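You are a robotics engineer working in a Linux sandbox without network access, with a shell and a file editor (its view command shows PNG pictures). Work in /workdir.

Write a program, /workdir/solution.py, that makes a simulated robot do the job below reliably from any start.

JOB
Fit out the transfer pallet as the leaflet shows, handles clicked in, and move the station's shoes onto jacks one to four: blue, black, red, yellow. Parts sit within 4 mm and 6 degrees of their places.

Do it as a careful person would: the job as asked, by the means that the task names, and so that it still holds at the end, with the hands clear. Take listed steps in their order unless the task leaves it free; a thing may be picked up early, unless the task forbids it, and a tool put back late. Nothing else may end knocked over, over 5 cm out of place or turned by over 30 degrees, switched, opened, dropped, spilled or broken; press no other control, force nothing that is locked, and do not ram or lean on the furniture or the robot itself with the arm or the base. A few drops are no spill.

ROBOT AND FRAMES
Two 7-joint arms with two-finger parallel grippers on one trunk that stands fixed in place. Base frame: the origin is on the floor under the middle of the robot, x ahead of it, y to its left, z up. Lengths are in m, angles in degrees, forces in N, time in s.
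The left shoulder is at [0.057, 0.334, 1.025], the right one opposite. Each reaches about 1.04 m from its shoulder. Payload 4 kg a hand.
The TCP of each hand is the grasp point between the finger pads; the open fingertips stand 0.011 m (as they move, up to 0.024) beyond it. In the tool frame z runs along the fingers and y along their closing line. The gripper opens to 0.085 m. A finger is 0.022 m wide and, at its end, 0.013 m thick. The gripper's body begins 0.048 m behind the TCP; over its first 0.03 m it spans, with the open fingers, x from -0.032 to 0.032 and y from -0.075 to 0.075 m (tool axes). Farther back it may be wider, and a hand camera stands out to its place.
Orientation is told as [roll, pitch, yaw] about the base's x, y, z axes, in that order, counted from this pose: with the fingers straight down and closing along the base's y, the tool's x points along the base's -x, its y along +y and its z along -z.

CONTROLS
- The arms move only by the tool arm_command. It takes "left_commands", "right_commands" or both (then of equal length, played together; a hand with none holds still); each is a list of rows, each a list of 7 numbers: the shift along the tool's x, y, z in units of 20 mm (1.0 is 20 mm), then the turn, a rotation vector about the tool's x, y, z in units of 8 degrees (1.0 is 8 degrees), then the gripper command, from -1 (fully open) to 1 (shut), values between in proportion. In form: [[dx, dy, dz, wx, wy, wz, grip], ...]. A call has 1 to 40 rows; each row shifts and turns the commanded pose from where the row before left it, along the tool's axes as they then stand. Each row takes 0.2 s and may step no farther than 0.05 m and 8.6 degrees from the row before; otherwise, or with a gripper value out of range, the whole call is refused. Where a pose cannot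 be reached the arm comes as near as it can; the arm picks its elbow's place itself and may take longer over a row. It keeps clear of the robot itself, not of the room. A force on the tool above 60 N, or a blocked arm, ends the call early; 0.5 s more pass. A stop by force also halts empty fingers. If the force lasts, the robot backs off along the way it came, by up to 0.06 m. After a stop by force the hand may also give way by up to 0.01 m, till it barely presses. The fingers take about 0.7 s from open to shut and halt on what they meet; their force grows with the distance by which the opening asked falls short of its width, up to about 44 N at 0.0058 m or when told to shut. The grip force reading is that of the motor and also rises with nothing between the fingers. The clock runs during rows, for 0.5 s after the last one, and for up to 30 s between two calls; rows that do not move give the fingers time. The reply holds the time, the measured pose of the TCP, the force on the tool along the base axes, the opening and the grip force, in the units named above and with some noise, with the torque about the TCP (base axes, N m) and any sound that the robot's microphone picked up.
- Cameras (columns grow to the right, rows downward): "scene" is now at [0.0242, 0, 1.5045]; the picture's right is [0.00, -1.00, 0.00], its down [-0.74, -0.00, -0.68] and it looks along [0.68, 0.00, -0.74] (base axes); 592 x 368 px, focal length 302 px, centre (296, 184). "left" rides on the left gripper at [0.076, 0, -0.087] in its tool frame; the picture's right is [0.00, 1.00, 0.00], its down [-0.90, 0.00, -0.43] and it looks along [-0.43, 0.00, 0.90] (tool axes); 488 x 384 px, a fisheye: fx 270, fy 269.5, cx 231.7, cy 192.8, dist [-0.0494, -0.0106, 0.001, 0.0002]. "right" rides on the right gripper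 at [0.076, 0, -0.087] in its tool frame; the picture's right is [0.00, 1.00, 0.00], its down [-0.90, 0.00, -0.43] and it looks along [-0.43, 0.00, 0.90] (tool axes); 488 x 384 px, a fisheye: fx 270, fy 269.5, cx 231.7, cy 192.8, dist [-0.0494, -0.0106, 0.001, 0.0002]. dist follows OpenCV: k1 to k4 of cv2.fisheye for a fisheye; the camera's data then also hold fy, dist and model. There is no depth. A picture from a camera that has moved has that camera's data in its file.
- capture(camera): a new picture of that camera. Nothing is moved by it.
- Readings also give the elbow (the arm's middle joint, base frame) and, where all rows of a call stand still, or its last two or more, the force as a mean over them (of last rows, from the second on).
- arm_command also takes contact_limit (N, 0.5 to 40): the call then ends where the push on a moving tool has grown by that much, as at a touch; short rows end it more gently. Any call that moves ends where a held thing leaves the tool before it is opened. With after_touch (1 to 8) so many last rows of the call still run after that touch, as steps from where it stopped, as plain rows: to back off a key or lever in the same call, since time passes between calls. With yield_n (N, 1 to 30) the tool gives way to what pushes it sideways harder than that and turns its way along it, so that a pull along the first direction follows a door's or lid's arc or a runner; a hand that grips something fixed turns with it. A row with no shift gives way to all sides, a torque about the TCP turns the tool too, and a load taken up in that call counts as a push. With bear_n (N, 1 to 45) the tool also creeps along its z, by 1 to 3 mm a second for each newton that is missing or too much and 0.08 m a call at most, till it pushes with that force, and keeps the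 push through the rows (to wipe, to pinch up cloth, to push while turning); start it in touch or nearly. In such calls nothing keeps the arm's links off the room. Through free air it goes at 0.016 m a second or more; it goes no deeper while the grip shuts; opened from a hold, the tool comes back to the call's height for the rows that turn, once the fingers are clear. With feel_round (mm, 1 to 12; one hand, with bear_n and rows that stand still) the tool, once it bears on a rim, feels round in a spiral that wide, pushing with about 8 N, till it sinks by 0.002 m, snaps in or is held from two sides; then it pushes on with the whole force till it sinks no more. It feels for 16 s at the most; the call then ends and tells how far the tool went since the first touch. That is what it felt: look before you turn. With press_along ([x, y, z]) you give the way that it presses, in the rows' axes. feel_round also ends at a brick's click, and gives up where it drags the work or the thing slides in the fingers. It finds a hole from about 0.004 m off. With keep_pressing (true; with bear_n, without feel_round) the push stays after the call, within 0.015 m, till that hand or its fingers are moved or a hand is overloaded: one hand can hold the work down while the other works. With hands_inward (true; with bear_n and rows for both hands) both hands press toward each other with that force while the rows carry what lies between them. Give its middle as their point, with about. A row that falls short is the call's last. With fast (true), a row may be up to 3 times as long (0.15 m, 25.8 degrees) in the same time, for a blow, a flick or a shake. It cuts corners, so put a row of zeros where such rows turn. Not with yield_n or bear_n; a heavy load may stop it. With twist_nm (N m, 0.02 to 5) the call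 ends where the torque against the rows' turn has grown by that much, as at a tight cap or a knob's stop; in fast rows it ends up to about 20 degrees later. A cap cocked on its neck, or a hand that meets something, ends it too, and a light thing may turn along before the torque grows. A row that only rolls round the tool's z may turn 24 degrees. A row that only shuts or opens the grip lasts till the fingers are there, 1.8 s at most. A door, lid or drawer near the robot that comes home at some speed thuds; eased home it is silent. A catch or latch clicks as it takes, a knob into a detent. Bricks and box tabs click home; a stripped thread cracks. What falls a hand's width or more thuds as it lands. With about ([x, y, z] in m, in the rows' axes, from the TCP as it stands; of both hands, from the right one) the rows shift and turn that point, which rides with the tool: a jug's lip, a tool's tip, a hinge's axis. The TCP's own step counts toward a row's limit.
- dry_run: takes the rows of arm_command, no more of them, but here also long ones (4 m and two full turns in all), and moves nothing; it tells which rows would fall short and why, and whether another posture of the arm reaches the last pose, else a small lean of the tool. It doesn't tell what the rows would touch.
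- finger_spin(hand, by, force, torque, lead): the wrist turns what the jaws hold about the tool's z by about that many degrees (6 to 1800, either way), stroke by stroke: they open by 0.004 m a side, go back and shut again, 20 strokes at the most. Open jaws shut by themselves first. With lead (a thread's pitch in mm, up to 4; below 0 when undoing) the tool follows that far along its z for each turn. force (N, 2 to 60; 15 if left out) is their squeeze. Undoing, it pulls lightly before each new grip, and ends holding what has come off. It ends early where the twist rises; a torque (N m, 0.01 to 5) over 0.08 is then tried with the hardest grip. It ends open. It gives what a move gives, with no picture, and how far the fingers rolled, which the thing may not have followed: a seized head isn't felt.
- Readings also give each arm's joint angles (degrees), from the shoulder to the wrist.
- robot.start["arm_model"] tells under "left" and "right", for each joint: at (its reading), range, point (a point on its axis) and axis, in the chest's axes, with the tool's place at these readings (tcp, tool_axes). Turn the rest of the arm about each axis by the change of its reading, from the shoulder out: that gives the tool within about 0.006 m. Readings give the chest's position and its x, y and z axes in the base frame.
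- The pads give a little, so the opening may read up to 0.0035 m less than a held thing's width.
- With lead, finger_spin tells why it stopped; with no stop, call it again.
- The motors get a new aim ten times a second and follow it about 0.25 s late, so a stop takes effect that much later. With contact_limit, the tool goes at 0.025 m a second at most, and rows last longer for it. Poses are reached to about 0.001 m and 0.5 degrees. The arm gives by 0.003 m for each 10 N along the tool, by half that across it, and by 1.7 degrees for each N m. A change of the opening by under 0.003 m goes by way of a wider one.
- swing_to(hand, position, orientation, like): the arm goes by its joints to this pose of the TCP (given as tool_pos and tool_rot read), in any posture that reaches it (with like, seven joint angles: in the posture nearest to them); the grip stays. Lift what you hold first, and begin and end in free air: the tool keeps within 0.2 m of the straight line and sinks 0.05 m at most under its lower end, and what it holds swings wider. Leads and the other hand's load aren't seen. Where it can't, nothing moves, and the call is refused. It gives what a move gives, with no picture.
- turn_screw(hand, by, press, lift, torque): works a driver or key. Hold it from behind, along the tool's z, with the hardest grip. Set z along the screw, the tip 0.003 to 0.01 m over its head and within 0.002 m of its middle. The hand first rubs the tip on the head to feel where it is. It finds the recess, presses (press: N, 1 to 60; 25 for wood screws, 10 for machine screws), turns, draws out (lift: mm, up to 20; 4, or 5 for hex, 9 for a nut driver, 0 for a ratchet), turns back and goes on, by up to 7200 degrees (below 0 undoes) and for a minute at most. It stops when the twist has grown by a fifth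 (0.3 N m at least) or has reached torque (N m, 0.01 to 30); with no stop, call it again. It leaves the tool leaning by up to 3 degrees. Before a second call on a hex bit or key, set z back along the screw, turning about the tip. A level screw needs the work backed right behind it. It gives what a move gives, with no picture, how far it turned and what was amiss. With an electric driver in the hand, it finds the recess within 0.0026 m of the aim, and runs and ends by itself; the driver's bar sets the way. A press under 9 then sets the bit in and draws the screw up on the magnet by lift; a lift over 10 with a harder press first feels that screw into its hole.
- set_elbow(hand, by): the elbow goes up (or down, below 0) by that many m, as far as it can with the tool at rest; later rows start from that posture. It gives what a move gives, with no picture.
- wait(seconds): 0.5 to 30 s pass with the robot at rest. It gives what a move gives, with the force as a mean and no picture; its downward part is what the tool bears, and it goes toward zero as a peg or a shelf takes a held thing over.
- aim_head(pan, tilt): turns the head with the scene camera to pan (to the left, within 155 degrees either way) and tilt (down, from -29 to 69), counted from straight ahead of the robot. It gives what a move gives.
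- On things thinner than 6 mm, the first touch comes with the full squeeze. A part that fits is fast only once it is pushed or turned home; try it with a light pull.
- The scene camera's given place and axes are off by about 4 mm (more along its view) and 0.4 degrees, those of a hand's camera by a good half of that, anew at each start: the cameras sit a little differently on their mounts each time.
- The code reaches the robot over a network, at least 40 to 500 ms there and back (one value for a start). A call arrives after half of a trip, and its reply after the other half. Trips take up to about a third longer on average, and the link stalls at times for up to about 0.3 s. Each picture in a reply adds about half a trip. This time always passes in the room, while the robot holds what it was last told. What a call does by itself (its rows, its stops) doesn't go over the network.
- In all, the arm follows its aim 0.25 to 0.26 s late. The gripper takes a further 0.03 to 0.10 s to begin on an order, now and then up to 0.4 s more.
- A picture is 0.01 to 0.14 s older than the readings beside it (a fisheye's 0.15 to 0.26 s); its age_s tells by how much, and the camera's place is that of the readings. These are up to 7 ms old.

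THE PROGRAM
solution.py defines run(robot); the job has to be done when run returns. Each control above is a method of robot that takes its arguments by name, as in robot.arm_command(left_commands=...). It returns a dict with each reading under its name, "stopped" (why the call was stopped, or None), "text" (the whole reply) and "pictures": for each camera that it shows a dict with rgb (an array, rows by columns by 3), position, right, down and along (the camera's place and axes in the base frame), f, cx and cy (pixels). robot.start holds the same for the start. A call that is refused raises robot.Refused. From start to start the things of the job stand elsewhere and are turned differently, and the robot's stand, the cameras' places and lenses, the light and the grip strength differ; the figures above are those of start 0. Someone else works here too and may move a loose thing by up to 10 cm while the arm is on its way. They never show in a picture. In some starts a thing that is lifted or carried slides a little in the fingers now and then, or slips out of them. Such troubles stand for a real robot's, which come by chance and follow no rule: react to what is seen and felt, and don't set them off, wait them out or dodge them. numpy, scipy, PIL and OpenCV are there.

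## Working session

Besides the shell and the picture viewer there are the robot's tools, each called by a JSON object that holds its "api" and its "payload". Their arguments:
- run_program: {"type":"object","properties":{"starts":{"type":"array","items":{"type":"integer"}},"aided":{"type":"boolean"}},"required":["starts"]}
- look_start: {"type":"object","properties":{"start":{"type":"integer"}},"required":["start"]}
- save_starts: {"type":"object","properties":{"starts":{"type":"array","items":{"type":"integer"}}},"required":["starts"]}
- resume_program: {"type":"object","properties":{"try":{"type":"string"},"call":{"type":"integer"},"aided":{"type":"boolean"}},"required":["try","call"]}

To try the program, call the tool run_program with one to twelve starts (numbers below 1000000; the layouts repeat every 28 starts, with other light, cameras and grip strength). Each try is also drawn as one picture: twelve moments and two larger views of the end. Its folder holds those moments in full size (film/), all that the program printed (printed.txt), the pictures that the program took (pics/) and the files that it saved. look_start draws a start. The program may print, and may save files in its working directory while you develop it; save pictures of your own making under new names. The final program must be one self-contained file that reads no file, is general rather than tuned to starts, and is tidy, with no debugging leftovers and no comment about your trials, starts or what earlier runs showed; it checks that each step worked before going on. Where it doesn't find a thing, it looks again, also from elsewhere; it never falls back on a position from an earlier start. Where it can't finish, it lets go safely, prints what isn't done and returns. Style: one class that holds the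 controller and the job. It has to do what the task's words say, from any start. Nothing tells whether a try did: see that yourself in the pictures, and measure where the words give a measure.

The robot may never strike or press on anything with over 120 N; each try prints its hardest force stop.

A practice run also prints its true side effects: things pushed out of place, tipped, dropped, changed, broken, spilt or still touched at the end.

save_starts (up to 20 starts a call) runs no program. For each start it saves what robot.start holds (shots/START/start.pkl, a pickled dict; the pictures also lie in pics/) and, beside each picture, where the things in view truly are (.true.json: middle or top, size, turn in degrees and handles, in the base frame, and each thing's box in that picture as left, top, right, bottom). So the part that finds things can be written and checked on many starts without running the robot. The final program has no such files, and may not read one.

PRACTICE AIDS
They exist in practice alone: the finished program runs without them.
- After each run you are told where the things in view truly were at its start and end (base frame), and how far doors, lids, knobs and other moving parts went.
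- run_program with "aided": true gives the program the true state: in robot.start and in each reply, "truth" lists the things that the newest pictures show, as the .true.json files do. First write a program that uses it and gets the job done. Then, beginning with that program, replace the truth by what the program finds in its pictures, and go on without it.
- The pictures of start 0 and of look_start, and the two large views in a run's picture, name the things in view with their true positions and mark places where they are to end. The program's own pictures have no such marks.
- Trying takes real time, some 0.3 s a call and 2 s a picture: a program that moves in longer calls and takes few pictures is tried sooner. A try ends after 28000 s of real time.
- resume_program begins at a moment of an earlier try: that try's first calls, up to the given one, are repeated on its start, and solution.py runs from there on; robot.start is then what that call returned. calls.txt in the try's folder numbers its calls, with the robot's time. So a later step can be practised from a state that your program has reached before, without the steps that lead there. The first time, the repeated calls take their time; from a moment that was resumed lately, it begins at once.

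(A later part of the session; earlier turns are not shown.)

```bash
cd /workdir; cat src/30_vision.py src/35_find.py
```

```text
# ---------------------------------------------------------------- pictures

WOOD = np.array([160.0, 130.0, 92.0])


def ramp(value, low, high):
    return np.clip((value - low) / (high - low), 0, 1)


def likenesses(image):
    """For each of the PAINTS, how much each pixel looks like it (0 to 255)."""
    hue, saturation, value = cv2.split(cv2.cvtColor(cv2.GaussianBlur(image, (0, 0), 0.7) / 255, cv2.COLOR_RGB2HSV))

    def near(centre, full, none):
        return ramp(np.abs((hue - centre + 180) % 360 - 180), none, full)

    lit, pale = ramp(value, 0.06, 0.14), ramp(saturation, 0.36, 0.24)
    dim = ramp(saturation * value, 0.13, 0.08)
    maps = {
        'wood': near(33, 8, 14) * ramp(saturation, 0.22, 0.32) * ramp(saturation, 0.72, 0.62) * ramp(value, 0.15, 0.28),
        'room': np.full_like(hue, 0.75),
        'red': near(355, 12, 20) * ramp(saturation, 0.40, 0.55) * lit,
        'orange': near(17, 8, 13) * ramp(saturation - 0.2 * ramp(hue, 19, 27), 0.32, 0.45) * ramp(value, 0.12, 0.25),
        'yellow': near(43, 8, 13) * ramp(saturation, 0.56, 0.68) * lit,
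        'green': near(120, 30, 50) * ramp(saturation, 0.20, 0.38) * lit,
        'mint': near(145, 30, 50) * ramp(saturation, 0.12, 0.24) * lit,
        'blue': near(222, 20, 35) * ramp(saturation, 0.28, 0.45) * ramp(value, 0.03, 0.08),
        'black': dim * ramp(value, 0.34, 0.20),
        'slate': dim * ramp(value, 0.52, 0.40),
        'steel': pale * ramp(value, 0.24, 0.42),
        'grey': pale * ramp(value, 0.14, 0.26),
        'white': pale * ramp(value, 0.24, 0.46)}
    maps['mirror'] = 0.55 + 0.45 * np.maximum(pale, dim)
    maps['paper'] = 1 - maps['wood']
    maps['navy'] = np.maximum(maps['blue'], maps['black'])
    maps['leather'] = np.max([maps[colour] for colour in SHOE_ORDER], axis=0)
    return np.array([(255 * maps[paint]).astype(np.uint8) for paint in PAINTS])


def woody(image):
    hue, saturation, value = cv2.split(cv2.cvtColor(image / 255, cv2.COLOR_RGB2HSV))
    return (np.abs(hue - 34) < 9) & (saturation > 0.28) & (saturation < 0.58) & (value > 0.25)


def develop(picture, gain):
    """A picture without its lens's distortion, its colours balanced on the bench's wood where enough of that shows."""
    image = picture['rgb'].astype(np.float32)
    lens = np.array([[picture['f'], 0, picture['cx']], [0, picture.get('fy', picture['f']), picture['cy']], [0, 0, 1]])
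    valid = np.ones(image.shape[:2], np.uint8)
    wood = woody(image)
    if wood.mean() > 0.04:
        gain = (WOOD / np.median(image[wood], axis=0)).astype(np.float32)
    if 'dist' in picture:
        flat = np.array([[lens[0, 0], 0, 330], [0, lens[0, 0], 225], [0, 0, 1]])
        maps = cv2.fisheye.initUndistortRectifyMap(lens, np.array(picture['dist'], float), np.eye(3), flat, (660, 440), cv2.CV_32FC1)
        image, valid, lens = cv2.remap(image, *maps, cv2.INTER_CUBIC), cv2.remap(valid, *maps, cv2.INTER_NEAREST), flat
        valid &= cv2.circle(np.zeros_like(valid), (330, 225), int(1.3 * flat[0, 0]), 1, -1)
    image = np.maximum(image, 0) * gain
    valid = cv2.erode(valid, np.ones((5, 5)), borderValue=0) > 0
    patches, labels, sizes, _ = cv2.connectedComponentsWithStats(cv2.erode(woody(image).astype(np.uint8), np.ones((3, 3))))
    bench = np.zeros(valid.shape, np.uint8)
    large = np.isin(labels, [k for k in range(1, patches) if sizes[k, cv2.CC_STAT_AREA] > 150])
    if large.any():
        cv2.fillConvexPoly(bench, cv2.convexHull(cv2.findNonZero(large.astype(np.uint8))), 1)
    return SimpleNamespace(image=image, focal=lens[0, 0], centre=lens[:2, 2], valid=valid, gain=gain,
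                           ground=1 - bench, colours=likenesses(image))


def pixels_of(view, local):
    return local[..., :2] / np.maximum(local[..., 2:], 0.002) * view.focal + view.centre.astype(local.dtype)


def project(view, points):
    """Pixels of base-frame points; the view's frame has x to the right, y down and z along the sight."""
    return pixels_of(view, carry(inverse(view.frame), points))


def cells_of(view, local):
    """Flat indices of the pixels that show points of the view's frame; those outside land on its invalid border."""
    rows, columns = view.valid.shape
    pixels = pixels_of(view, local) + 0.5
    return np.clip(pixels[..., 1], 0, rows - 1).astype(np.int32) * columns + np.clip(pixels[..., 0], 0, columns - 1).astype(np.int32)


def in_sight(view, points, slack=0.004):
    local = carry(inverse(view.frame), points)
    return (local[..., 2] > 0.01) & (local[..., 2] < view.depth.ravel()[cells_of(view, local)] + slack)


def expect(view, things):
    """Draws the known things and the hands into a view: how far off they are and how well they explain each pixel."""
    placed = [(thing.shape, thing.frame) for thing in things if thing.frame is not None] + view.hands
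    corners = np.concatenate([carry(inverse(view.frame) @ frame, shape.corners) for shape, frame in placed])
    paints = np.concatenate([shape.paints for shape, _ in placed])
    normals = np.cross(corners[:, 1] - corners[:, 0], corners[:, 2] - corners[:, 0])
    offsets = (normals * corners[:, 0]).sum(axis=1)
    outlines = (16 * pixels_of(view, corners)).astype(np.int32)
    drawn = np.flatnonzero((offsets < 0) & (corners[..., 2].min(axis=1) > 0.004) & (outlines.max(axis=1) > 0).all(axis=1)
                           & (outlines.min(axis=1) < 16 * np.array(view.valid.shape[::-1])).all(axis=1))
    face = np.full(view.valid.shape, len(corners), np.int32)
    for k in drawn[np.argsort(-corners[drawn, :, 2].max(axis=1))].tolist():
        cv2.fillConvexPoly(face, outlines[k], k, cv2.LINE_4, 4)
    planes = np.r_[normals / np.minimum(offsets, -1e-15)[:, None], [(0, 0, 0.1)]].astype(np.float32)
    across, down = ((np.arange(size, dtype=np.float32) - np.float32(middle)) / np.float32(view.focal)
                    for size, middle in zip(face.shape[::-1], view.centre))
    nearness = planes[:, 0][face] * across + planes[:, 1][face] * down[:, None] + planes[:, 2][face]
    depth = np.maximum(1 / np.maximum(nearness, 0.1), np.r_[corners[..., 2].min(axis=1), 0].astype(np.float32)[face])
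    view.depth = cv2.erode(np.where(view.valid, depth, np.float32(0)), np.ones((3, 3)))
    paint = np.where(face < len(corners), np.r_[paints, 0][face], view.ground)
    view.explained = np.take_along_axis(view.colours, paint[None], 0)[0]
    return view


# ---------------------------------------------------------------- finding a thing by its colours

def probed(view, shape, frames):
    """For each pose and probe of a mesh: how much it shows (1 in all for a whole view), how like its paint its pixel
    is, and how well that pixel is explained already."""
    eye = carry(inverse(frames), view.frame[:3, 3]) - shape.middle
    points = carry((inverse(view.frame) @ frames).astype(np.float32), shape.probes)
    cells = cells_of(view, points)
    weight = shape.shown[(eye @ WAYS.T).argmax(axis=1)] * ((points[..., 2] < view.depth.ravel()[cells] + 0.006) & (points[..., 2] > 0.01))
    return (weight, view.colours.ravel()[cells + shape.probe_paints * view.valid.size] / np.float32(255),
            view.explained.ravel()[cells] / np.float32(255))


def evidence(views, shape, frames):
    """For each pose, how much better the mesh explains the pixels it covers than what is known does."""
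    return sum((weight * (like - explained - 0.08)).sum(axis=1) for weight, like, explained in (probed(view, shape, frames) for view in views))


def resemblance(views, shape, frame, paints=PAINTS):
    """How like their paints the mesh's visible patches of these paints are, and how much of them shows."""
    weight, like, _ = np.concatenate([probed(view, shape, frame[None]) for view in views], axis=1)
    weight = weight * np.isin(shape.probe_paints, [PAINTS.index(paint) for paint in paints])
    return (weight * like).sum() / (weight.sum() + 0.002), weight.sum()


def climb(merit, starts, middle, errors, rounds=(60, 30, 16, 10, 6, 4, 3)):
    """Improves the best of many starting poses by trying ever smaller random changes; returns the best few."""
    chance = np.random.default_rng(len(starts))
    frames, merits = starts, merit(starts)
    for number, keep in enumerate(rounds):
        frames = frames[np.argsort(-merits)[:keep]]
        steps = chance.normal(size=(len(frames), 20 + 8 * number, 6)) * errors * 0.75 ** number
        steps[:, 0] = 0
        centres = carry(frames, middle)[:, None]
        turns = spin(steps[..., 3:].reshape(-1, 3)).reshape(*steps.shape[:2], 3, 3)
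        tried = pose(centres + steps[..., :3], turns) @ pose(-centres) @ frames[:, None]
        scores = merit(tried.reshape(-1, 4, 4)).reshape(steps.shape[:2])
        frames, merits = tried[np.arange(len(frames)), scores.argmax(axis=1)], scores.max(axis=1)
    return frames[np.argsort(-merits)]


def clusters(views, paints, grid, spread, count):
    """The places in a grid of points where most views show one of the paints and nothing known accounts for it."""
    votes, voters = np.zeros((2, *grid.shape[:3]), np.float32)
    for view in views:
        fresh = np.maximum(view.colours[[PAINTS.index(paint) for paint in paints]].max(axis=0).astype(np.float32) - view.explained, 0)
        local = carry(inverse(view.frame), grid)
        cells = cells_of(view, local)
        seen = (local[..., 2] > 0.02) & (local[..., 2] < view.depth.ravel()[cells])
        votes += seen * np.sqrt(cv2.blur(fresh / 255, (5, 5)).ravel()[cells].clip(0, 1))
        voters += seen
    density = gaussian_filter((votes / (voters + 0.7)) ** 4, spread, mode='nearest')
    peaks = (density == maximum_filter(density, 5)) & (density > 0.002)
    return grid[peaks][np.argsort(-density[peaks])[:count]]


# ---------------------------------------------------------------- placing a thing by its edges

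def sample(image, pixels):
    return cv2.remap(image, pixels.astype(np.float32), None, cv2.INTER_LINEAR, borderMode=cv2.BORDER_REPLICATE)


def edge_matches(view, shape, frame, reach):
    """Pairs the visible edges of a mesh with edges in the picture that lie within reach pixels across them."""
    eye = carry(inverse(frame), view.frame[:3, 3])
    facing = (np.einsum('ij,ij->i', shape.normals, eye - shape.corners[:, 0]) > 0)[shape.sides]
    index = np.flatnonzero((facing[:, 0] != facing[:, 1]) | (shape.sharp & facing[:, 0]))
    index = index[in_sight(view, carry(frame, shape.edge[index]))]
    index = index[~hidden(eye, shape.edge[index], shape.corners)]
    if not len(index):
        return None
    points, facing = carry(frame, shape.edge[index] + shape.warp[index]), facing[index]
    near = np.where(facing[:, 0], shape.sides[index, 0], shape.sides[index, 1])
    far = shape.sides[index].sum(axis=1) - near
    pixels = project(view, points)
    along = project(view, points + MM * shape.tangents[index] @ frame[:3, :3].T) - pixels
    normals = unit(along[:, ::-1] * (1, -1))
    inward = project(view, points + 0.05 * (carry(frame, shape.corners[near].mean(axis=1)) - points)) - pixels
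    normals *= -np.sign(np.einsum('ij,ij->i', normals, inward) + 1e-12)[:, None]
    offsets = np.arange(-reach - 2, reach + 2.1, 0.5)
    line = pixels[:, None] + offsets[:, None] * normals[:, None]
    profile = sum(sample(view.image, line + side * unit(along)[:, None]) for side in (-1, 0, 1)) / 3
    strength = np.linalg.norm(profile[:, 2:] - profile[:, :-2], axis=2)[:, 3:-3]
    inner, outer = np.zeros((2, *line.shape[:2]))
    for paint in set(shape.paints[near]) | set(shape.paints[far]):
        likeness = sample(view.colours[paint], line) / 255
        inner[shape.paints[near] == paint] = likeness[shape.paints[near] == paint]
        outer[shape.paints[far] == paint] = likeness[shape.paints[far] == paint]
    beyond = np.where((facing.all(axis=1) & (near != far))[:, None], outer[:, 8:], 1 - inner[:, 8:])
    likely = (0.1 + 0.9 * inner[:, :-8]) * (0.4 + 0.6 * beyond)
    offsets = offsets[4:-4]
    merit = np.sqrt(strength) * likely * np.exp(-0.5 * (offsets / (0.9 * reach)) ** 2)
    merit[:, 1:-1] *= (strength[:, 1:-1] >= strength[:, :-2]) & (strength[:, 1:-1] >= strength[:, 2:])
    best, row = 1 + merit[:, 1:-1].argmax(axis=1), np.arange(len(index))
    before, peak, after = (strength[row, best + k] for k in (-1, 0, 1))
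    miss = offsets[best] + np.clip(0.25 * (after - before) / (2 * peak - before - after + 1e-6), -0.25, 0.25)
    slope = np.stack([((project(view, points + 0.1 * MM * axis) - pixels) * normals).sum(axis=1) for axis in np.eye(3)], 1)
    scale = view.focal * MM / np.linalg.norm(points - view.frame[:3, 3], axis=1)
    return SimpleNamespace(index=index, points=points, slope=slope / (0.1 * MM), miss=miss, scale=scale,
                           weight=ramp(peak, 3, 14) * likely[row, best] * (merit[row, best] > 0),
                           length=np.minimum(np.linalg.norm(along, axis=1) / scale, 1))


def robust(found, reach):
    """Least-squares weights of edge matches. Far ones count less, and so do very close views, where the mesh's own errors show."""
    weight = found.weight * found.length / (1 + (found.miss / max(0.5, 0.35 * reach)) ** 2) ** 1.5
    return weight / (1 + (0.55 * found.scale) ** 4) ** 0.5


def nudged(frame, twist, axes):
    """The frame shifted along and turned about the given axes."""
    return axes @ pose(twist[:3], spin(twist[3:])) @ inverse(axes) @ frame


def twist_rows(found, axes):
    local = found.slope @ axes[:3, :3]
    return np.c_[local, np.cross(carry(inverse(axes), found.points), local)]


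def leeway(*values):
    """Expected errors: three shifts in mm and three turns in degrees."""
    return np.r_[np.multiply(values[:3], MM), np.radians(values[3:])]


def fit(views, shape, start, errors, axes=None, reaches=(8, 6, 4, 3, 2, 2)):
    """Moves a mesh onto its edges in the views. Returns the pose and the share of its edges that agree."""
    axes = pose(carry(start, shape.middle)) if axes is None else axes
    frame, twist, agreeing = start, np.zeros(6), 0.0
    for reach in reaches:
        matches = [found for found in (edge_matches(view, shape, frame, reach) for view in views) if found]
        if not matches:
            return frame, 0.0
        normal, gradient = np.diag(errors ** -2.0), -twist / errors ** 2
        for found in matches:
            rows, weight = twist_rows(found, shifted(axes, axes[:3, :3] @ twist[:3])), robust(found, reach)
            normal, gradient = normal + rows.T * weight @ rows, gradient + rows.T * weight @ found.miss
        twist = twist + np.linalg.solve(normal, gradient)
        frame = nudged(start, twist, axes)
        agreeing = (sum((found.length * np.sqrt(found.weight) * (np.abs(found.miss) < 0.8 + 0.4 * found.scale)).sum() for found in matches)
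                    / (5 + sum(found.length.sum() for found in matches)))
    return frame, agreeing


def as_seen(view, shape, frame):
    """The mesh with its edges drawn onto those that a picture shows at a known pose, which takes out the mesh's own errors."""
    found, warp = edge_matches(view, shape, frame, 4), shape.warp.copy()
    if found:
        warp[found.index] = found.slope @ frame[:3, :3] * ((found.weight > 0.02) * found.miss / (found.slope ** 2).sum(axis=1))[:, None]
    return SimpleNamespace(**{**vars(shape), 'warp': warp})


def edge_shift(view, shape, before, after):
    """By how many pixels a mesh's visible edges move across themselves from one pose to another."""
    found = edge_matches(view, shape, after, 2)
    return np.abs((found.slope * (found.points - carry(before @ inverse(after), found.points))).sum(axis=1) * found.weight).max() if found else 0.0


def calibrate(views, shape, start):
    """Fits a level mesh and the mounting of the cameras together. Returns the mesh's pose and each camera's error."""
    cameras = sorted({view.camera for view in views})
    errors = np.r_[leeway(30, 30, 10, 0.02, 0.02, 5), np.tile(leeway(3, 3, 5, 0.3, 0.3, 0.3), len(cameras)),
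                   np.tile(leeway(0.4, 0.4, 0.4, 0.06, 0.06, 0.06), len(views))]
    axes, state = pose(start[:3, 3]), np.zeros(len(errors))
    blocks = np.arange(len(errors)).reshape(-1, 6)
    for reach in (14, 10, 7, 5, 3, 2, 2, 2):
        normal, gradient = np.diag(errors ** -2.0), -state / errors ** 2
        for view, own in zip(views, blocks[1 + len(cameras):]):
            mount, trial = blocks[1 + cameras.index(view.camera)], SimpleNamespace(**vars(view))
            trial.frame = nudged(view.frame, state[mount] + state[own], view.frame)
            found = edge_matches(trial, shape, nudged(start, state[:6], axes), reach)
            if found:
                rows, weight = np.zeros((len(found.miss), len(errors))), robust(found, reach)
                rows[:, :6] = twist_rows(found, axes)
                rows[:, mount] = rows[:, own] = -twist_rows(found, trial.frame)
                normal, gradient = normal + rows.T * weight @ rows, gradient + rows.T * weight @ found.miss
        state = state + np.linalg.solve(normal, gradient)
    return nudged(start, state[:6], axes), {camera: pose(state[own[:3]], spin(state[own[3:]])) for camera, own in zip(cameras, blocks[1:])}

# ---------------------------------------------------------------- searching the bench

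TELLTALES = {'shoe': ('red', 'yellow', 'blue', 'white', 'mint'), 'handle': ('orange',), 'rest': ('green',), 'post': ('steel', 'navy')}
SURE, STILL, PLAIN = 0.52, 0.46, 0.72     # least quality of a find; least match of a known thing; a match beyond doubt
CELL = 0.005
PLAN = np.stack(np.meshgrid(np.arange(0.2, 1.4, CELL), np.arange(-1.1, 1.1, CELL), [0.0], indexing='ij'), axis=-1)[:, :, 0]


def plan_cells(points):
    """Where points lie in maps of the room as seen from above."""
    index = ((points[..., :2] - PLAN[0, 0, :2]) / CELL + 0.5).astype(int)
    return index[..., 0].clip(0, PLAN.shape[0] - 1), index[..., 1].clip(0, PLAN.shape[1] - 1)


def bench_map(views, height):
    """How far each cell of the plan lies inside the outline of the wooden top."""
    wood = np.zeros(PLAN.shape[:2], np.uint8)
    for view in views:
        cells = cells_of(view, carry(inverse(view.frame), PLAN + UP * height))
        wood |= (view.colours[PAINTS.index('wood')].ravel()[cells] > 200) & view.valid.ravel()[cells]
    _, labels, sizes, _ = cv2.connectedComponentsWithStats(cv2.morphologyEx(wood, cv2.MORPH_OPEN, np.ones((3, 3))))
    top = (labels == 1 + sizes[1:, cv2.CC_STAT_AREA].argmax()).astype(np.uint8)
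    cv2.fillConvexPoly(top, cv2.convexHull(cv2.findNonZero(top)), 1)
    return CELL * (cv2.distanceTransform(top, cv2.DIST_L2, 3) - cv2.distanceTransform(1 - top, cv2.DIST_L2, 3))


def nearest_views(views, point, count=5):
    """The closest views that show the neighbourhood of a point."""
    around = point + 0.02 * WAYS[:75:5]
    showing = [view for view in views if in_sight(view, around).mean() > 0.3]
    return sorted(showing, key=lambda view: np.linalg.norm(view.frame[:3, 3] - point))[:count]


def judged(views, shape, frame, agreeing):
    """A pose, how much of the thing shows, how well colours and edges match, and how sure a find it would be."""
    like, covered = resemblance(views, shape, frame)
    gained = evidence(views, shape, frame[None])[0] / (covered + 0.1)
    return SimpleNamespace(frame=frame, covered=covered, like=like, agreeing=agreeing, match=0.5 * like + 0.5 * agreeing,
                           quality=0.25 * like + 0.25 * gained + 0.5 * agreeing)


def merit_of(found):
    return found.quality * min(found.covered, 4) ** 0.3


def refine(views, shape, start, reaches=(8, 6, 4, 3, 2, 2)):
    """Fits a resting thing near a pose, and sets it exactly upright if its edges allow that."""
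    frame, agreeing = fit(views, shape, start, leeway(6, 6, 6, 8, 8, 8), reaches=reaches)
    if frame[2, 2] > 0.94:
        straight = pose(carry(frame, shape.middle), turn('z', heading(frame))) @ pose(-shape.middle)
        straight, share = fit(views, shape, straight, leeway(3, 3, 3, 0.01, 0.01, 5), reaches=(5, 3, 2, 2))
        if share > agreeing - 0.06:
            frame, agreeing = straight, share
    return judged(views, shape, frame, agreeing)


def track(views, shape, start, errors, axes=None):
    """Refits a thing in close views; where that fits poorly, other starts within its leeway are tried too."""
    axes = pose(carry(start, shape.middle)) if axes is None else axes

    def fitted(frame):
        return judged(views, shape, *fit(views, shape, frame, errors, axes, reaches=(14, 9, 6, 4, 3, 2, 2)))

    best = fitted(start)
    if best.match < PLAIN:
        twists = np.random.default_rng(0).normal(size=(1500, 6)) * errors * 1.5
        starts = axes @ pose(twists[:, :3], spin(twists[:, 3:])) @ inverse(axes) @ start
        other = max(map(fitted, starts[np.argsort(-evidence(views, shape, starts))[:4]]), key=merit_of)
        best = other if merit_of(other) > merit_of(best) + 0.03 else best
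    return best


def find_fixture(views, shape, telltale, height, nearest, farthest):
    """A level thing that faces the robot, with its origin at a height and between two distances ahead."""
    def merit(frames):
        return evidence(views, shape, frames)

    def fitted(frame):
        seen = judged(views, shape, *fit(views, shape, frame, leeway(20, 20, 0.2, 0.01, 0.01, 4), reaches=(12, 8, 5, 3, 2)))
        seen.quality *= 0.5 + 0.5 * resemblance(views, shape, seen.frame, [telltale])[0]
        return seen

    places = list(product(np.arange(nearest, farthest, 0.02), np.arange(-0.65, 0.65, 0.03), [height]))
    starts = pose(np.array(places)[:, None], turn('z', np.arange(-20, 21, 10))).reshape(-1, 4, 4)
    starts, found = starts[np.argsort(-merit(starts))], []
    while len(starts) and len(found) < 6:
        close = np.linalg.norm(starts[:, :3, 3] - starts[0, :3, 3], axis=1) < 0.12
        found.append(fitted(climb(merit, starts[close][:12], shape.middle, leeway(10, 15, 0, 0, 0, 3), rounds=(12, 6, 4, 2, 1, 1))[0]))
        starts = starts[~close]
    for sideways, angle in ((0, 4), (20, 0), (0, 7), (10, 2), (10, -2)):
        best = max(found, key=merit_of).frame
        found += [fitted(best @ pose((0, side * sideways * MM, 0), turn('z', side * angle))) for side in (1, -1)]
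    return max(found, key=merit_of)


def find_near(views, shape, point, paint, bench):
    """The best pose, in any attitude, of a thing that shows a paint at about that point."""
    own = shape.probe_paints == PAINTS.index('leather' if paint in SHOE_ORDER else paint)
    outline = shape.vertices[thinned(shape.vertices, 30)]

    def merit(frames):
        lowest = carry(frames, outline)[..., 2].min(axis=1) - bench
        return evidence(views, shape, frames) - len(views) * (ramp(lowest, 0, -0.03) + 0.3 * ramp(lowest, 0.025, 0.15))

    starts = pose(point, ATTITUDES) @ pose(-shape.probes[own].mean(axis=0))
    resting = shifted(starts, UP * (bench - carry(starts, outline)[..., 2].min(axis=1))[:, None])
    spread = 3 + 80 * shape.radius
    frames = climb(merit, np.r_[starts[::2], resting], shape.middle, leeway(spread, spread, spread, 9, 9, 9))
    return max((refine(views, shape, frame) for frame in frames), key=merit_of)
```

```bash
cd /workdir; cat src/40_arm.py src/45_grips.py
```

```text
# ---------------------------------------------------------------- the arms

HANDS = ('left', 'right')
OTHER = {'left': 'right', 'right': 'left'}
SIDE = {'left': 1, 'right': -1}
FINGERS_DOWN = np.diag([-1.0, 1.0, -1.0])       # the tool's axes when its orientation reads zero
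UPPER_ARM, FOREARM, WRIST, REACH = 0.4208, 0.3143, 0.310, 0.718


def shoulder(hand):
    return np.array([0.059, 0.334 * SIDE[hand], 1.025])


def angle_about(axis, a, b):
    return np.degrees(np.arctan2((np.cross(a, b) * axis).sum(axis=-1), (a * b).sum(axis=-1)))


def posture(hand, tools):
    """With the elbow up: the wrist's distance from the shoulder, and its roll, bend and twist in degrees."""
    pointer = tools[..., :3, 2]
    out = tools[..., :3, 3] - WRIST * pointer - shoulder(hand)
    distance = np.linalg.norm(out, axis=-1, keepdims=True)
    side = unit(np.cross(UP, out))
    along = (distance ** 2 + UPPER_ARM ** 2 - FOREARM ** 2) / (2 * distance)
    elbow = along * unit(out) + np.sqrt(np.maximum(UPPER_ARM ** 2 - along ** 2, 0)) * np.cross(unit(out), side)
    forearm = unit(out - elbow)
    hinge = unit(np.cross(forearm, pointer))
    return (distance[..., 0], angle_about(forearm, side, hinge), angle_about(hinge, forearm, pointer),
            angle_about(pointer, hinge, -tools[..., :3, 1]))


def strain(hand, tools):
    """How awkward tool poses are for an arm; infinite where it cannot take them."""
    distance, roll, bend, twist = posture(hand, tools)
    cost = (ramp(distance, 0.66, REACH) ** 2 + ramp(distance, 0.45, 0.3) + ramp(bend, 90, 110) + ramp(bend, 30, 10)
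            + ramp(np.abs(roll), 60, 120) + (twist / 160) ** 2)
    able = (distance < REACH) & (distance > 0.3) & (bend < 110) & (bend > 10) & (np.abs(roll) < 120) & (np.abs(twist) < 160)
    return np.where(able, cost, np.inf)


def within_reach(hand, tool):
    """The pose, drawn level toward the shoulder if it lies too far out."""
    out = tool[:3, 3] - WRIST * tool[:3, 2] - shoulder(hand)
    excess = np.linalg.norm(out[:2]) - np.sqrt(max((REACH + 0.004) ** 2 - out[2] ** 2, 0))
    return shifted(tool, -max(excess, 0) * unit(out * (1, 1, 0)))


def sweep(start, goal, extra=0.0, stride=0.035):
    """Poses a row apart along a straight line; the tool's z takes its shortest arc, extra adds whole turns about it."""
    axis = unit(np.cross(start[:3, 2], goal[:3, 2]))
    swing = axis * np.arccos(np.clip(start[:3, 2] @ goal[:3, 2], -1, 1))
    twist = angle_about(goal[:3, 2], spin(swing) @ start[:3, 0], goal[:3, 0]) + extra
    count = 1 + int(max(apart(start, goal)[0] / stride, np.hypot(np.degrees(np.linalg.norm(swing)), twist) / min(7.5, 800 * stride)))
    shares = np.arange(1, count + 1) / count
    return pose(start[:3, 3] + shares[:, None] * (goal - start)[:3, 3],
                spin(shares[:, None] * swing) @ start[:3, :3] @ turn('z', shares * twist))


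def through(*stops, stride=0.035):
    """Poses a row apart from the first stop, which is left out, through all others."""
    return np.concatenate([sweep(start, goal, stride=stride) for start, goal in zip(stops, stops[1:])])


def course(hand, start, goal, twist):
    """The way between two tool poses that suits the arm best, given the wrist's twist now: straight, or by an easy pose."""
    def trouble(path):
        distance, roll, bend, twists = posture(hand, path)
        twists = np.unwrap(np.r_[twist, twists], period=360)[1:]
        return len(path) + 10 * (ramp(distance, 0.34, 0.28) + ramp(bend, 105, 120) + ramp(bend, 15, 0) + ramp(np.abs(roll), 115, 150)
                                 + 10 * ramp(np.abs(twists), 163, 200)).sum()

    paths = [sweep(start, goal, extra) for extra in (0, -360, 360)]
    middle = (start[:3, 3] + goal[:3, 3]) / 2
    for tilt, share in product((15, 40), (0.2, 0.5, 0.8)):
        easy = pose(middle, pointing(tilt, bearing(hand, middle), share * twist + (1 - share) * posture(hand, goal)[3]))
        paths.append(np.r_[sweep(start, easy), sweep(easy, goal)])
    return min(paths, key=trouble)


def bearing(hand, point):
    return np.degrees(np.arctan2(point[1] - shoulder(hand)[1], point[0] - shoulder(hand)[0]))


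def home(hand):
    """Out to the side, clear of the other arm and of the head's view."""
    return pose((0.5, 0.62 * SIDE[hand], 1.02), pointing(20, 30 * SIDE[hand]))


def looking_at(point, rotation, distance):
    """The tool pose that has the point a little above the middle of its camera's picture, clear of the fingers."""
    return pose(point, rotation) @ inverse(pose(carry(CAMERA, (0, -0.08 * distance, distance))))


def vantages(hand, point, floor, count, seed):
    """Easy tool poses above a floor that look at a point from sides as different as may be."""
    chance = np.random.default_rng(seed)
    rotations = pointing(chance.uniform(5, 55, 400), bearing(hand, point) + chance.uniform(-80, 80, 400), chance.uniform(-100, 100, 400))
    tools = looking_at(point, rotations, 0.24)
    lowest = carry(tools, hand_shape(85).skin)[..., 2].min(axis=1)
    tools = shifted(tools, (tools @ CAMERA)[:, :3, 2] * (np.maximum(floor - lowest, 0) / (tools @ CAMERA)[:, 2, 2])[:, None])
    effort = strain(hand, tools) + 8 * np.linalg.norm(tools[:, :3, 3] - point, axis=1)
    tools = tools[np.argsort(effort)[:min(120, np.isfinite(effort).sum())]]
    chosen = tools[thinned(np.c_[2 * (tools @ CAMERA)[:, :3, 2], tools[:, :3, 1]], count)] if len(tools) else tools
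    return chosen[np.argsort(posture(hand, chosen)[3])]

# ---------------------------------------------------------------- grips

# Where a part may be pinched: a point (mm), the axis along which the fingers close, and a cost for that place.
SITES = {
    'handle': [((0, 0, 53.5), 'y', 0), ((-22, 0, 53.5), 'y', 1), ((22, 0, 53.5), 'y', 1),
               ((-18, 0, 53.5), 'z', 0.3), ((18, 0, 53.5), 'z', 0.3), ((-40, 0, 20), 'x', 1.5), ((40, 0, 20), 'x', 1.5)],
    'post': [((0, 0, 47), 'y', 0), ((0, 0, 44.5), 'x', 0.6), ((0, 0, 18), 'y', 0.3), ((0, 0, 18), 'x', 0.4)],
    'rest': [((0, 0, 84), 'x', 0), ((0, 0, 92), 'y', 0.2), ((0, 0, 62), 'x', 0.2), ((0, 0, 62), 'y', 0.2),
             ((0, 0, 25), 'x', 0.4), ((0, 0, 25), 'y', 0.4)],
    'shoe': [((-8, 0, 66), 'y', 0), ((-32, 0, 64), 'y', 0.4), ((-92, 0, 73), 'y', 1.0), ((-14, 0, 14), 'y', 1.0),
             ((-96, 2, 68), 'z', 2.0)]}
DEPTHS = ((18, 0), (10, 0.1), (3, 0.5), (-3, 1.0))      # fingertips beyond the site (mm), and the cost of so shallow a grip
SLACKS = ((0.026, 0), (0.016, 0.2), (0.010, 0.6))       # opening beyond the part's width, and the cost of so little
APPROACH = 0.07
FIELD_CORNER, FIELD_CELL, FIELD_SIZE = np.array([-0.076, 0.0, -0.40], np.float32), 0.002, (104, 56, 230)


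@lru_cache(maxsize=None)
def hand_field(opening):
    """Distances (mm) from the space that the hand sweeps on its way in, over a grid on one side of the tool frame."""
    grid = FIELD_CORNER + np.moveaxis(np.indices(FIELD_SIZE, np.float32), 0, -1) * np.float32(FIELD_CELL)
    field = np.full(FIELD_SIZE, 25, np.float32)
    for frame, half in zip(*hand_blocks(opening)):
        extent = np.abs(frame[:3, :3]) @ half + 0.025
        low, high = (((frame[:3, 3] + side * extent - FIELD_CORNER) / FIELD_CELL).astype(int).clip(0) for side in (-1, 1))
        near = tuple(map(slice, low, high + 1))
        outside = np.maximum(np.abs(carry(inverse(frame), grid[near])) - half, 0)
        field[near] = np.minimum(field[near], np.linalg.norm(outside, axis=-1) / MM)
    cells = 2 * round(APPROACH / FIELD_CELL / 2)
    field = minimum_filter1d(field, cells + 1, axis=2, mode='nearest', origin=-cells // 2)
    field[:, :, 0] = 25
    return field.round().astype(np.uint8)


def whole(opening):
    """An opening in mm, rounded to one of a few steps."""
    return np.minimum(4 * np.round(np.asarray(opening) / MM / 4), WIDEST / MM).astype(int)


def room(tools, openings, points):
    """For each tool pose and opening, the least distance (m) between the points and the hand on its way in."""
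    gaps = np.zeros(len(tools))
    for k, (frame, opening) in enumerate(zip(inverse(tools).astype(np.float32), whole(openings))):
        local = carry(frame, points)
        local[:, 1] = np.abs(local[:, 1])
        cells = ((local - FIELD_CORNER) / np.float32(FIELD_CELL) + 0.5).astype(np.int32)
        gaps[k] = hand_field(opening).take(np.ravel_multi_index(cells.T, FIELD_SIZE, mode='clip')).min(initial=25) * MM
    return gaps


def pinched(points):
    """Width and middle of what lies between the pads, given its skin in the tool frame, and the share of a pad it covers."""
    between = points[(np.abs(points[:, 0]) < 0.011) & (points[:, 2] < 0) & (points[:, 2] > -0.036) & (np.abs(points[:, 1]) < 0.042), 1]
    if len(between) < 6:
        return 0.0, 0.0, 0
    touching = min((between > between.max() - 0.002).sum(), (between < between.min() + 0.002).sum())
    return np.ptp(between), (between.max() + between.min()) / 2, touching


@lru_cache(maxsize=None)
def grips_of(kind):
    """All ways to hold a part: the tool's pose in the part's frame, the width held, and a cost."""
    shape = shape_of('leather' if kind == 'shoe' else kind)
    closing = {'x': turn('z', 90), 'y': np.eye(3), 'z': turn('x', 90)}
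    skews = (0, -14, 14) if kind == 'shoe' else (0,)
    frames, widths, costs = [], [], []
    for (point, axis, cost), angle, skew, (depth, shallow) in product(SITES[kind], range(0, 360, 15), skews, DEPTHS):
        tips = pose(np.multiply(point, MM), closing[axis] @ turn('YX', angle, skew)) @ pose((0, 0, depth * MM))
        if point[0] < -60 and abs(tips[0, 2]) > 0.72:       # taken end on, a shoe's tapering toe squeezes out
            continue
        width, middle, touching = pinched(carry(inverse(tips), shape.skin))
        tool = tips @ pose((0, middle, -fingertip(width)))
        if touching * shape.grain ** 2 > 30 and width < 0.072 and room(tool[None], [width + 0.012], shape.skin)[0] >= 0.003:
            frames += [tool, tool @ pose(rotation=turn('z', 180))]
            widths += [width] * 2
            costs += [cost + shallow + abs(skew) / 12 + 0.8 * ramp(touching * shape.grain ** 2, 200, 30)] * 2
    return SimpleNamespace(frames=np.array(frames), widths=np.array(widths), costs=np.array(costs), margin=0.004)


def rate(grips, frame, obstacles, bench, wanted=True):
    """What it costs each hand to grip or release a part that rests at a pose, and the best opening for each grip."""
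    tools = frame @ grips.frames
    costs = np.array([strain(hand, tools) for hand in HANDS]) + 0.25 * (np.degrees(np.arccos(-tools[:, 2, 2].clip(-1, 1))) / 45) ** 2
    usable = np.flatnonzero((np.isfinite(costs) & wanted).any(axis=0))
    lowest = np.array([carry(tools[k], hand_shape(whole(grips.widths[k]).item()).skin)[:, 2].min() for k in usable]) - bench
    usable, lowest = usable[lowest > grips.margin - 0.003], lowest[lowest > grips.margin - 0.003]
    obstacles = obstacles[np.linalg.norm(obstacles - frame[:3, 3], axis=1) < 0.32]
    crowding, openings = np.full(len(tools), np.inf), np.zeros(len(tools))
    for slack, price in SLACKS:
        todo = crowding[usable] > price + 0.1
        opening = whole(grips.widths[usable[todo]] + slack) * MM
        gaps = room(tools[usable[todo]], opening, obstacles)
        cost = np.where(gaps >= grips.margin, price + 3 * ramp(gaps, 0.014, 0.002) ** 2 + 0.5 * ramp(lowest[todo], 0.005, 0), np.inf)
        better = cost < crowding[usable[todo]]
        crowding[usable[todo][better]], openings[usable[todo][better]] = cost[better], opening[better]
    return costs + crowding, openings


def alike(frames, frame, distance=0.012, degrees=20):
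    return ((np.linalg.norm(frames[..., :3, 3] - frame[:3, 3], axis=-1) < distance)
            & ((frames[..., :3, :3] * frame[:3, :3]).sum(axis=(-1, -2)) > 1 + 2 * np.cos(np.radians(degrees))))


def varied(grips, costs, count=70):
    """Indices of the cheapest grips, leaving out those much like a cheaper one."""
    left, chosen = np.argsort(costs)[:np.isfinite(costs).sum()], []
    while len(left) and len(chosen) < count:
        chosen.append(left[0])
        left = left[~alike(grips.frames[left], grips.frames[left[0]])]
    return np.array(chosen, int)


def meeting(giver, shape, point, given, given_costs, taken, taken_costs):
    """The cheapest way to pass a part from hand to hand at a point: its cost, both grips' indices and the part's pose."""
    spots = pose(point, ATTITUDES) @ pose(-shape.middle)

    def effort(hand, frames):
        tools = spots @ frames[:, None]
        own_side = -SIDE[hand] * tools[..., 1, 2]
        return np.where(own_side > 0.15, strain(hand, tools) + 2 * ramp(own_side, 0.6, 0.15) + 4 * ramp(tools[..., 2, 2], -0.3, 0.5), np.inf)

    def gaps(moving, some, standing, one):
        skin = carry(standing.frames[one], hand_shape(whole(standing.widths[one]).item()).skin)
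        return room(moving.frames[some], moving.widths[some] + SLACKS[0][0], skin)

    gives, takes = varied(given, given_costs), varied(taken, taken_costs)
    best = (np.inf, 0, 0, None)
    if len(gives) and len(takes):
        gap = np.minimum([gaps(taken, takes, given, g) for g in gives], np.transpose([gaps(given, gives, taken, t) for t in takes]))
        pairs = np.where(gap > 0.005 + given.margin, 3 * ramp(gap, 0.025, 0.008), np.inf) + given_costs[gives, None] + taken_costs[takes]
        taking = effort(OTHER[giver], taken.frames[takes])
        for g, costs, giving in zip(gives, pairs, effort(giver, given.frames[gives])):
            totals = costs[:, None] + 0.5 * (giving + taking)
            t, spot = np.unravel_index(totals.argmin(), totals.shape)
            best = min(best, (totals[t, spot], g, takes[t], spots[spot]), key=lambda option: option[0])
    return best
```

```bash
cd /workdir; cat src/50_job.py
```

```text
# ---------------------------------------------------------------- the job

PLACES = [(name, pose(np.multiply(point, MM))) for name, point in (
    *(('handle', (0, y, -SOCKET_DEPTH)) for y in (HANDLE_Y, -HANDLE_Y)),
    *(('post', (POST_X, y, -SOCKET_DEPTH)) for y in BAYS),
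    *(('rest', (REST_X, y, -SOCKET_DEPTH)) for y in BAYS),
    *((colour, (POST_X, y, PLATE_TOP - SOCKET_DEPTH)) for colour, y in zip(SHOE_ORDER, BAYS)))]
JACKS = [pose(np.multiply((POST_X, y, PLATE_TOP - STATION_SINK), MM)) for y in BAYS]
FIXTURES = {'station': ('slate', STATION_HEIGHT, -0.1, 0.1), 'rack': ('slate', RACK_HEIGHT, -0.26, -0.1),
            'leaflet': ('paper', 0, 0.1, 0.34)}     # telltale paint, height of the origin, range of x from the pallet's
HALF_TURN = pose(rotation=turn('z', 180))
DETOUR, HAND_OVER, LAST_RESORT = 3.0, 3.5, 40.0
MOST_MOVES, MOST_SEARCHES, MOST_SETBACKS = 14, 4, 30


def kind_of(name):
    return 'shoe' if name in SHOE_ORDER else name


def seats(name, frame):
    """The poses in which a part fills a place."""
    return [frame] if name in SHOE_ORDER else [frame, frame @ HALF_TURN]


def sits(part, frame, distance=0.004, degrees=6):
    """Whether a part's middle and axes are those of a place."""
    middle = pose(part.shape.middle)
    return part.frame is not None and alike(np.array(seats(part.name, frame)) @ middle, part.frame @ middle, distance, degrees).any()


def missing(part, seen, bar=STILL):
    """Whether a part matches too poorly to be there; each false alarm about it lowers the bar."""
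    return seen.match < bar - 0.1 * part.alarms


def cheapest(plans):
    return min(plans, key=lambda plan: plan.cost, default=SimpleNamespace(cost=np.inf))


class Job:
    """The controller and the job. A step that goes wrong raises RuntimeError; the next step starts from what is then known."""

    def __init__(self, robot):
        self.robot, self.reply = robot, robot.start
        self.aim = {hand: self.measured(hand) for hand in HANDS}
        self.opening = dict.fromkeys(HANDS, WIDEST)
        self.gains = {camera: np.ones(3, np.float32) for camera in (*HANDS, 'scene')}
        self.mounts = {camera: pose() for camera in self.gains}
        self.fixtures, self.bench, self.inland = {}, BENCH_HEIGHT, None
        self.parts = [SimpleNamespace(name=name, kind=kind_of(name), shape=shape_of(name), frame=None, last=None, hunch=None, hand=None,
                                      grip=None, hold=None, seeming=None, width=0.0, clicked=False, errand=None,
                                      moves=0, searches=0, alarms=0, shunned=[]) for name, _ in PLACES]
        self.pictures, self.setbacks, self.chance = 0, 0, np.random.default_rng(0)

    def run(self):
        checked = False
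        for _ in range(200):
            try:
                if self.inland is None:
                    self.survey()
                elif self.step():
                    checked = False
                elif checked:
                    break
                else:
                    self.check()
                    checked = True
            except (RuntimeError, self.robot.Refused) as setback:
                print('Setback:', setback)
                self.setbacks += 1
                if self.setbacks > (3 if self.inland is None else MOST_SETBACKS):
                    break
        self.finish()

    def step(self):
        """Does the next thing that there is to do; False if there is none."""
        held = [part for part in self.parts if part.hand]
        lost = [part for part in self.parts if part.frame is None and part.searches < MOST_SEARCHES]
        if held:
            self.deliver(held[0])
        elif lost:
            self.search(lost[0])
        elif pairs := self.next_pairs():
            self.fetch(*self.choose(pairs))
        else:
            return False
        return True

    def finish(self):
        for hand in HANDS:
            try:
                if part := self.load(hand):
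                    self.abandon(part)
                self.travel(hand, home(hand))
            except (RuntimeError, self.robot.Refused) as setback:
                print('Setback:', setback)
        undone = [f'{name} at {frame[1, 3] / MM:.0f} mm from the middle' for name, frame in PLACES
                  if self.inland is None or not self.filler(name, frame)]
        print('Not done: ' + '; '.join(undone) if undone else 'The pallet is fitted out.')

    # ------------------------------------------------------------ what goes where

    def on_pallet(self, frame):
        return self.fixtures['pallet'].frame @ frame

    def filler(self, name, place):
        """The part that fills a place on the pallet."""
        return next((part for part in self.parts if part.name == name and not part.hand and sits(part, self.on_pallet(place))
                     and (part.clicked or name != 'handle')), None)

    def loose_parts(self):
        done = [id(self.filler(name, place)) for name, place in PLACES]
        return [part for part in self.parts if part.frame is not None and id(part) not in done]

    def next_pairs(self):
        """Parts and places of the leaflet's first step that is not done, paired from left to right."""
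        for name in dict.fromkeys(name for name, _ in PLACES):
            places = [place for own, place in PLACES if own == name and not self.filler(own, place)]
            parts = [part for part in self.loose_parts() if part.name == name and (part.moves < MOST_MOVES or part.hand)]
            if name in SHOE_ORDER:
                places = [place for place in places if all(self.filler(own, under) for own, under in PLACES
                                                           if own in ('post', 'rest') and under[1, 3] == place[1, 3])]
            if parts and places:
                return list(zip(sorted(parts, key=lambda part: -(part.last if part.hand else part.frame)[1, 3]), places))
        return []

    def goals(self, part, place):
        depth = (18 if part.kind == 'shoe' else SOCKET_DEPTH) * MM
        return [SimpleNamespace(frame=self.on_pallet(seat), local=seat, base='pallet', depth=depth) for seat in seats(part.name, place)]

    def in_the_way(self, part, place):
        """Loose parts that lie where this one is to go."""
        column = cKDTree(np.concatenate([carry(shifted(self.on_pallet(place), UP * up), part.shape.skin) for up in (0, 0.02, 0.04)]))
        return [other for other in self.loose_parts() if other is not part and column.query(carry(other.frame, other.shape.skin))[0].min() < 0.004]

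    def choose(self, pairs):
        """The part to fetch next and its plan: one of this step or, if none can go, one that keeps them from going."""
        plans = []
        for part, place in pairs:
            plans.append(cheapest([] if self.in_the_way(part, place) else [self.plan(part, self.goals(part, place))]))
            plans[-1].part, plans[-1].place = part, place
            if plans[-1].cost < DETOUR:
                break
        best = cheapest(plans)
        if best.cost > 4 * DETOUR:
            part, place = best.part, best.place
            spots = np.array([part.frame[:3, 3], self.on_pallet(place)[:3, 3]])
            near = [other for other in self.loose_parts() if other is not part and np.linalg.norm(other.frame[:3, 3] - spots, axis=1).min() < 0.16]
            blocking = self.in_the_way(part, place) or (
                other for other in near if self.plan(part, self.goals(part, place), other).cost < min(best.cost - 2 * DETOUR, LAST_RESORT))
            for other in blocking:
                aside = self.plan(other, [], clear_of=spots)
                if np.isfinite(aside.cost) and other.moves < MOST_MOVES:
                    other.errand = ([], spots)
                    return other, aside
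        best.part.errand = (self.goals(best.part, best.place), None)
        return best.part, best

    # ------------------------------------------------------------ planning

    def things(self, *without):
        return [thing for thing in (*self.fixtures.values(), *self.parts)
                if thing.frame is not None and not any(thing is other for other in without)]

    def obstacles(self, *without):
        points = np.concatenate([carry(thing.frame, thing.shape.skin) for thing in self.things(*without)])
        return points[points[:, 2] > self.bench + MM].astype(np.float32)

    def whim(self, size=None):
        """Random costs that grow with the setbacks since the last success, so that what fails is not simply repeated."""
        return self.chance.uniform(0, np.clip(1.5 * (self.setbacks - 1), 0, 6), size)

    def plan(self, part, goals, ignored=None, clear_of=None):
        """The cheapest first leg of a part's way to a goal: there at once, to a place to take it up anew, or to the other hand."""
        obstacles, catalog = self.obstacles(part, ignored), grips_of(part.kind)
        prices = catalog.costs + self.whim((2, len(catalog.costs)))
        for hand, frame in part.shunned:
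            prices[HANDS.index(hand)] += 4 * alike(catalog.frames, frame)
        if part.hand:
            actual = inverse(part.hold)
            grips = SimpleNamespace(frames=(part.grip if alike(actual, part.grip, 0.004, 4) else actual)[None], widths=np.array([part.width]), margin=0.001)
            costs, openings = np.where(np.array(HANDS) == part.hand, 0, np.inf)[:, None], [0.0]
        else:
            grips = catalog
            costs, openings = rate(catalog, part.frame, obstacles, self.bench)
            costs += prices

        def grip(chosen, k, opening):
            return SimpleNamespace(frame=chosen.frames[k], width=chosen.widths[k], opening=opening)

        def carried(target, afterwards):
            there, releases = rate(grips, target.frame, obstacles, self.bench, np.isfinite(costs))
            side, k = np.unravel_index((costs + there).argmin(), costs.shape)
            return SimpleNamespace(cost=(costs + there)[side, k] + afterwards + self.whim(), hand=HANDS[side], grip=grip(grips, k, openings[k]),
                                   target=target, release=releases[k], taking=None)

        best = cheapest([carried(goal, 0) for goal in goals])
        if best.cost < DETOUR + 1:
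            return best
        finishing = prices + np.min([rate(catalog, goal.frame, obstacles, self.bench)[0] for goal in goals], axis=0) if goals else 0 * prices
        onward = finishing if goals else finishing + np.inf
        for park in self.parks(part, obstacles, clear_of):
            there = rate(catalog, park.frame, obstacles, self.bench)[0]
            passing = (there + prices).min() + 2 * HAND_OVER + 2 * part.moves
            afterwards = DETOUR + park.price + min((there + finishing).min(), passing, LAST_RESORT)
            best, onward = cheapest([best, carried(park, afterwards)]), np.minimum(onward, prices + there + afterwards)
        point = np.r_[self.fixtures['pallet'].frame[0, 3] - 0.11, 0, self.bench + 0.16]
        for side, hand in enumerate(HANDS):
            if costs[side].min() + HAND_OVER + onward[1 - side].min() < best.cost:
                cost, k, taken, spot = meeting(hand, part.shape, point, grips, costs[side], catalog, onward[1 - side])
                best = cheapest([best, SimpleNamespace(cost=cost + HAND_OVER + self.whim(), hand=hand, grip=grip(grips, k, openings[k]), target=spot,
                                                       taking=grip(catalog, taken, min(catalog.widths[taken] + SLACKS[0][0], WIDEST)))])
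        return best

    def parks(self, part, obstacles, clear_of):
        """Where a part can wait: a shoe on a free jack of the station, any part on a free spot of the bench, or where it was."""
        tree = cKDTree(obstacles)
        parks = [SimpleNamespace(frame=part.last, base=None, depth=0.018, price=LAST_RESORT)] if part.hand else []
        if part.kind == 'shoe':
            station = self.fixtures['station'].frame
            parks += [SimpleNamespace(frame=station @ jack, local=jack, base='station', depth=0.018, price=0) for jack in JACKS
                      if not any(sits(other, station @ jack, 0.05, 180) for other in self.parts if not other.hand)]
        resting = part.last if part.hand else part.frame
        stance = np.eye(3) if part.kind in ('post', 'rest') else resting[:3, :3]
        if part.kind == 'handle' and stance[2, 2] > 0.9 or part.kind == 'shoe' and stance[2, 2] > 0.95:
            return parks
        spots = PLAN[::2, ::4][self.inland[::2, ::4] > 0.04] + UP * self.bench
        prices = 2 * ramp(self.inland[plan_cells(spots)], 0.13, 0.04) + 2 * ramp(tree.query(spots + UP * 0.09, distance_upper_bound=0.1)[0], 0.1, 0.03)
        if clear_of is not None:
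            prices += 20 * ramp(np.linalg.norm(spots[:, None] - clear_of, axis=2).min(axis=1), 0.2, 0.1)
        ranks = prices + 4 * np.abs(spots[:, 1]) + 8 * ramp(spots[:, 0], 0.65, 1.0)
        outline, chosen = part.shape.probes - part.shape.middle, []
        for k in np.argsort(ranks)[:1500]:
            if len(chosen) < 4 and all(np.linalg.norm(spots[k] - spot) > 0.06 for spot in chosen):
                turns = turn('z', np.arange(0, 180, 45) * (2 if part.kind == 'shoe' else 1)) @ stance
                frames = pose(spots[k] - UP * ((part.shape.vertices - part.shape.middle) @ stance[2]).min(), turns)
                free = tree.query(carry(frames, outline), distance_upper_bound=0.02)[0].min(axis=1) > 0.012
                price = prices[k] + (0 if part.kind in ('post', 'rest') else DETOUR)
                parks += [SimpleNamespace(frame=frame @ pose(-part.shape.middle), base=None, depth=0.0, price=price) for frame in frames[free]]
                chosen += [spots[k]] * bool(free.any())
        return parks
```

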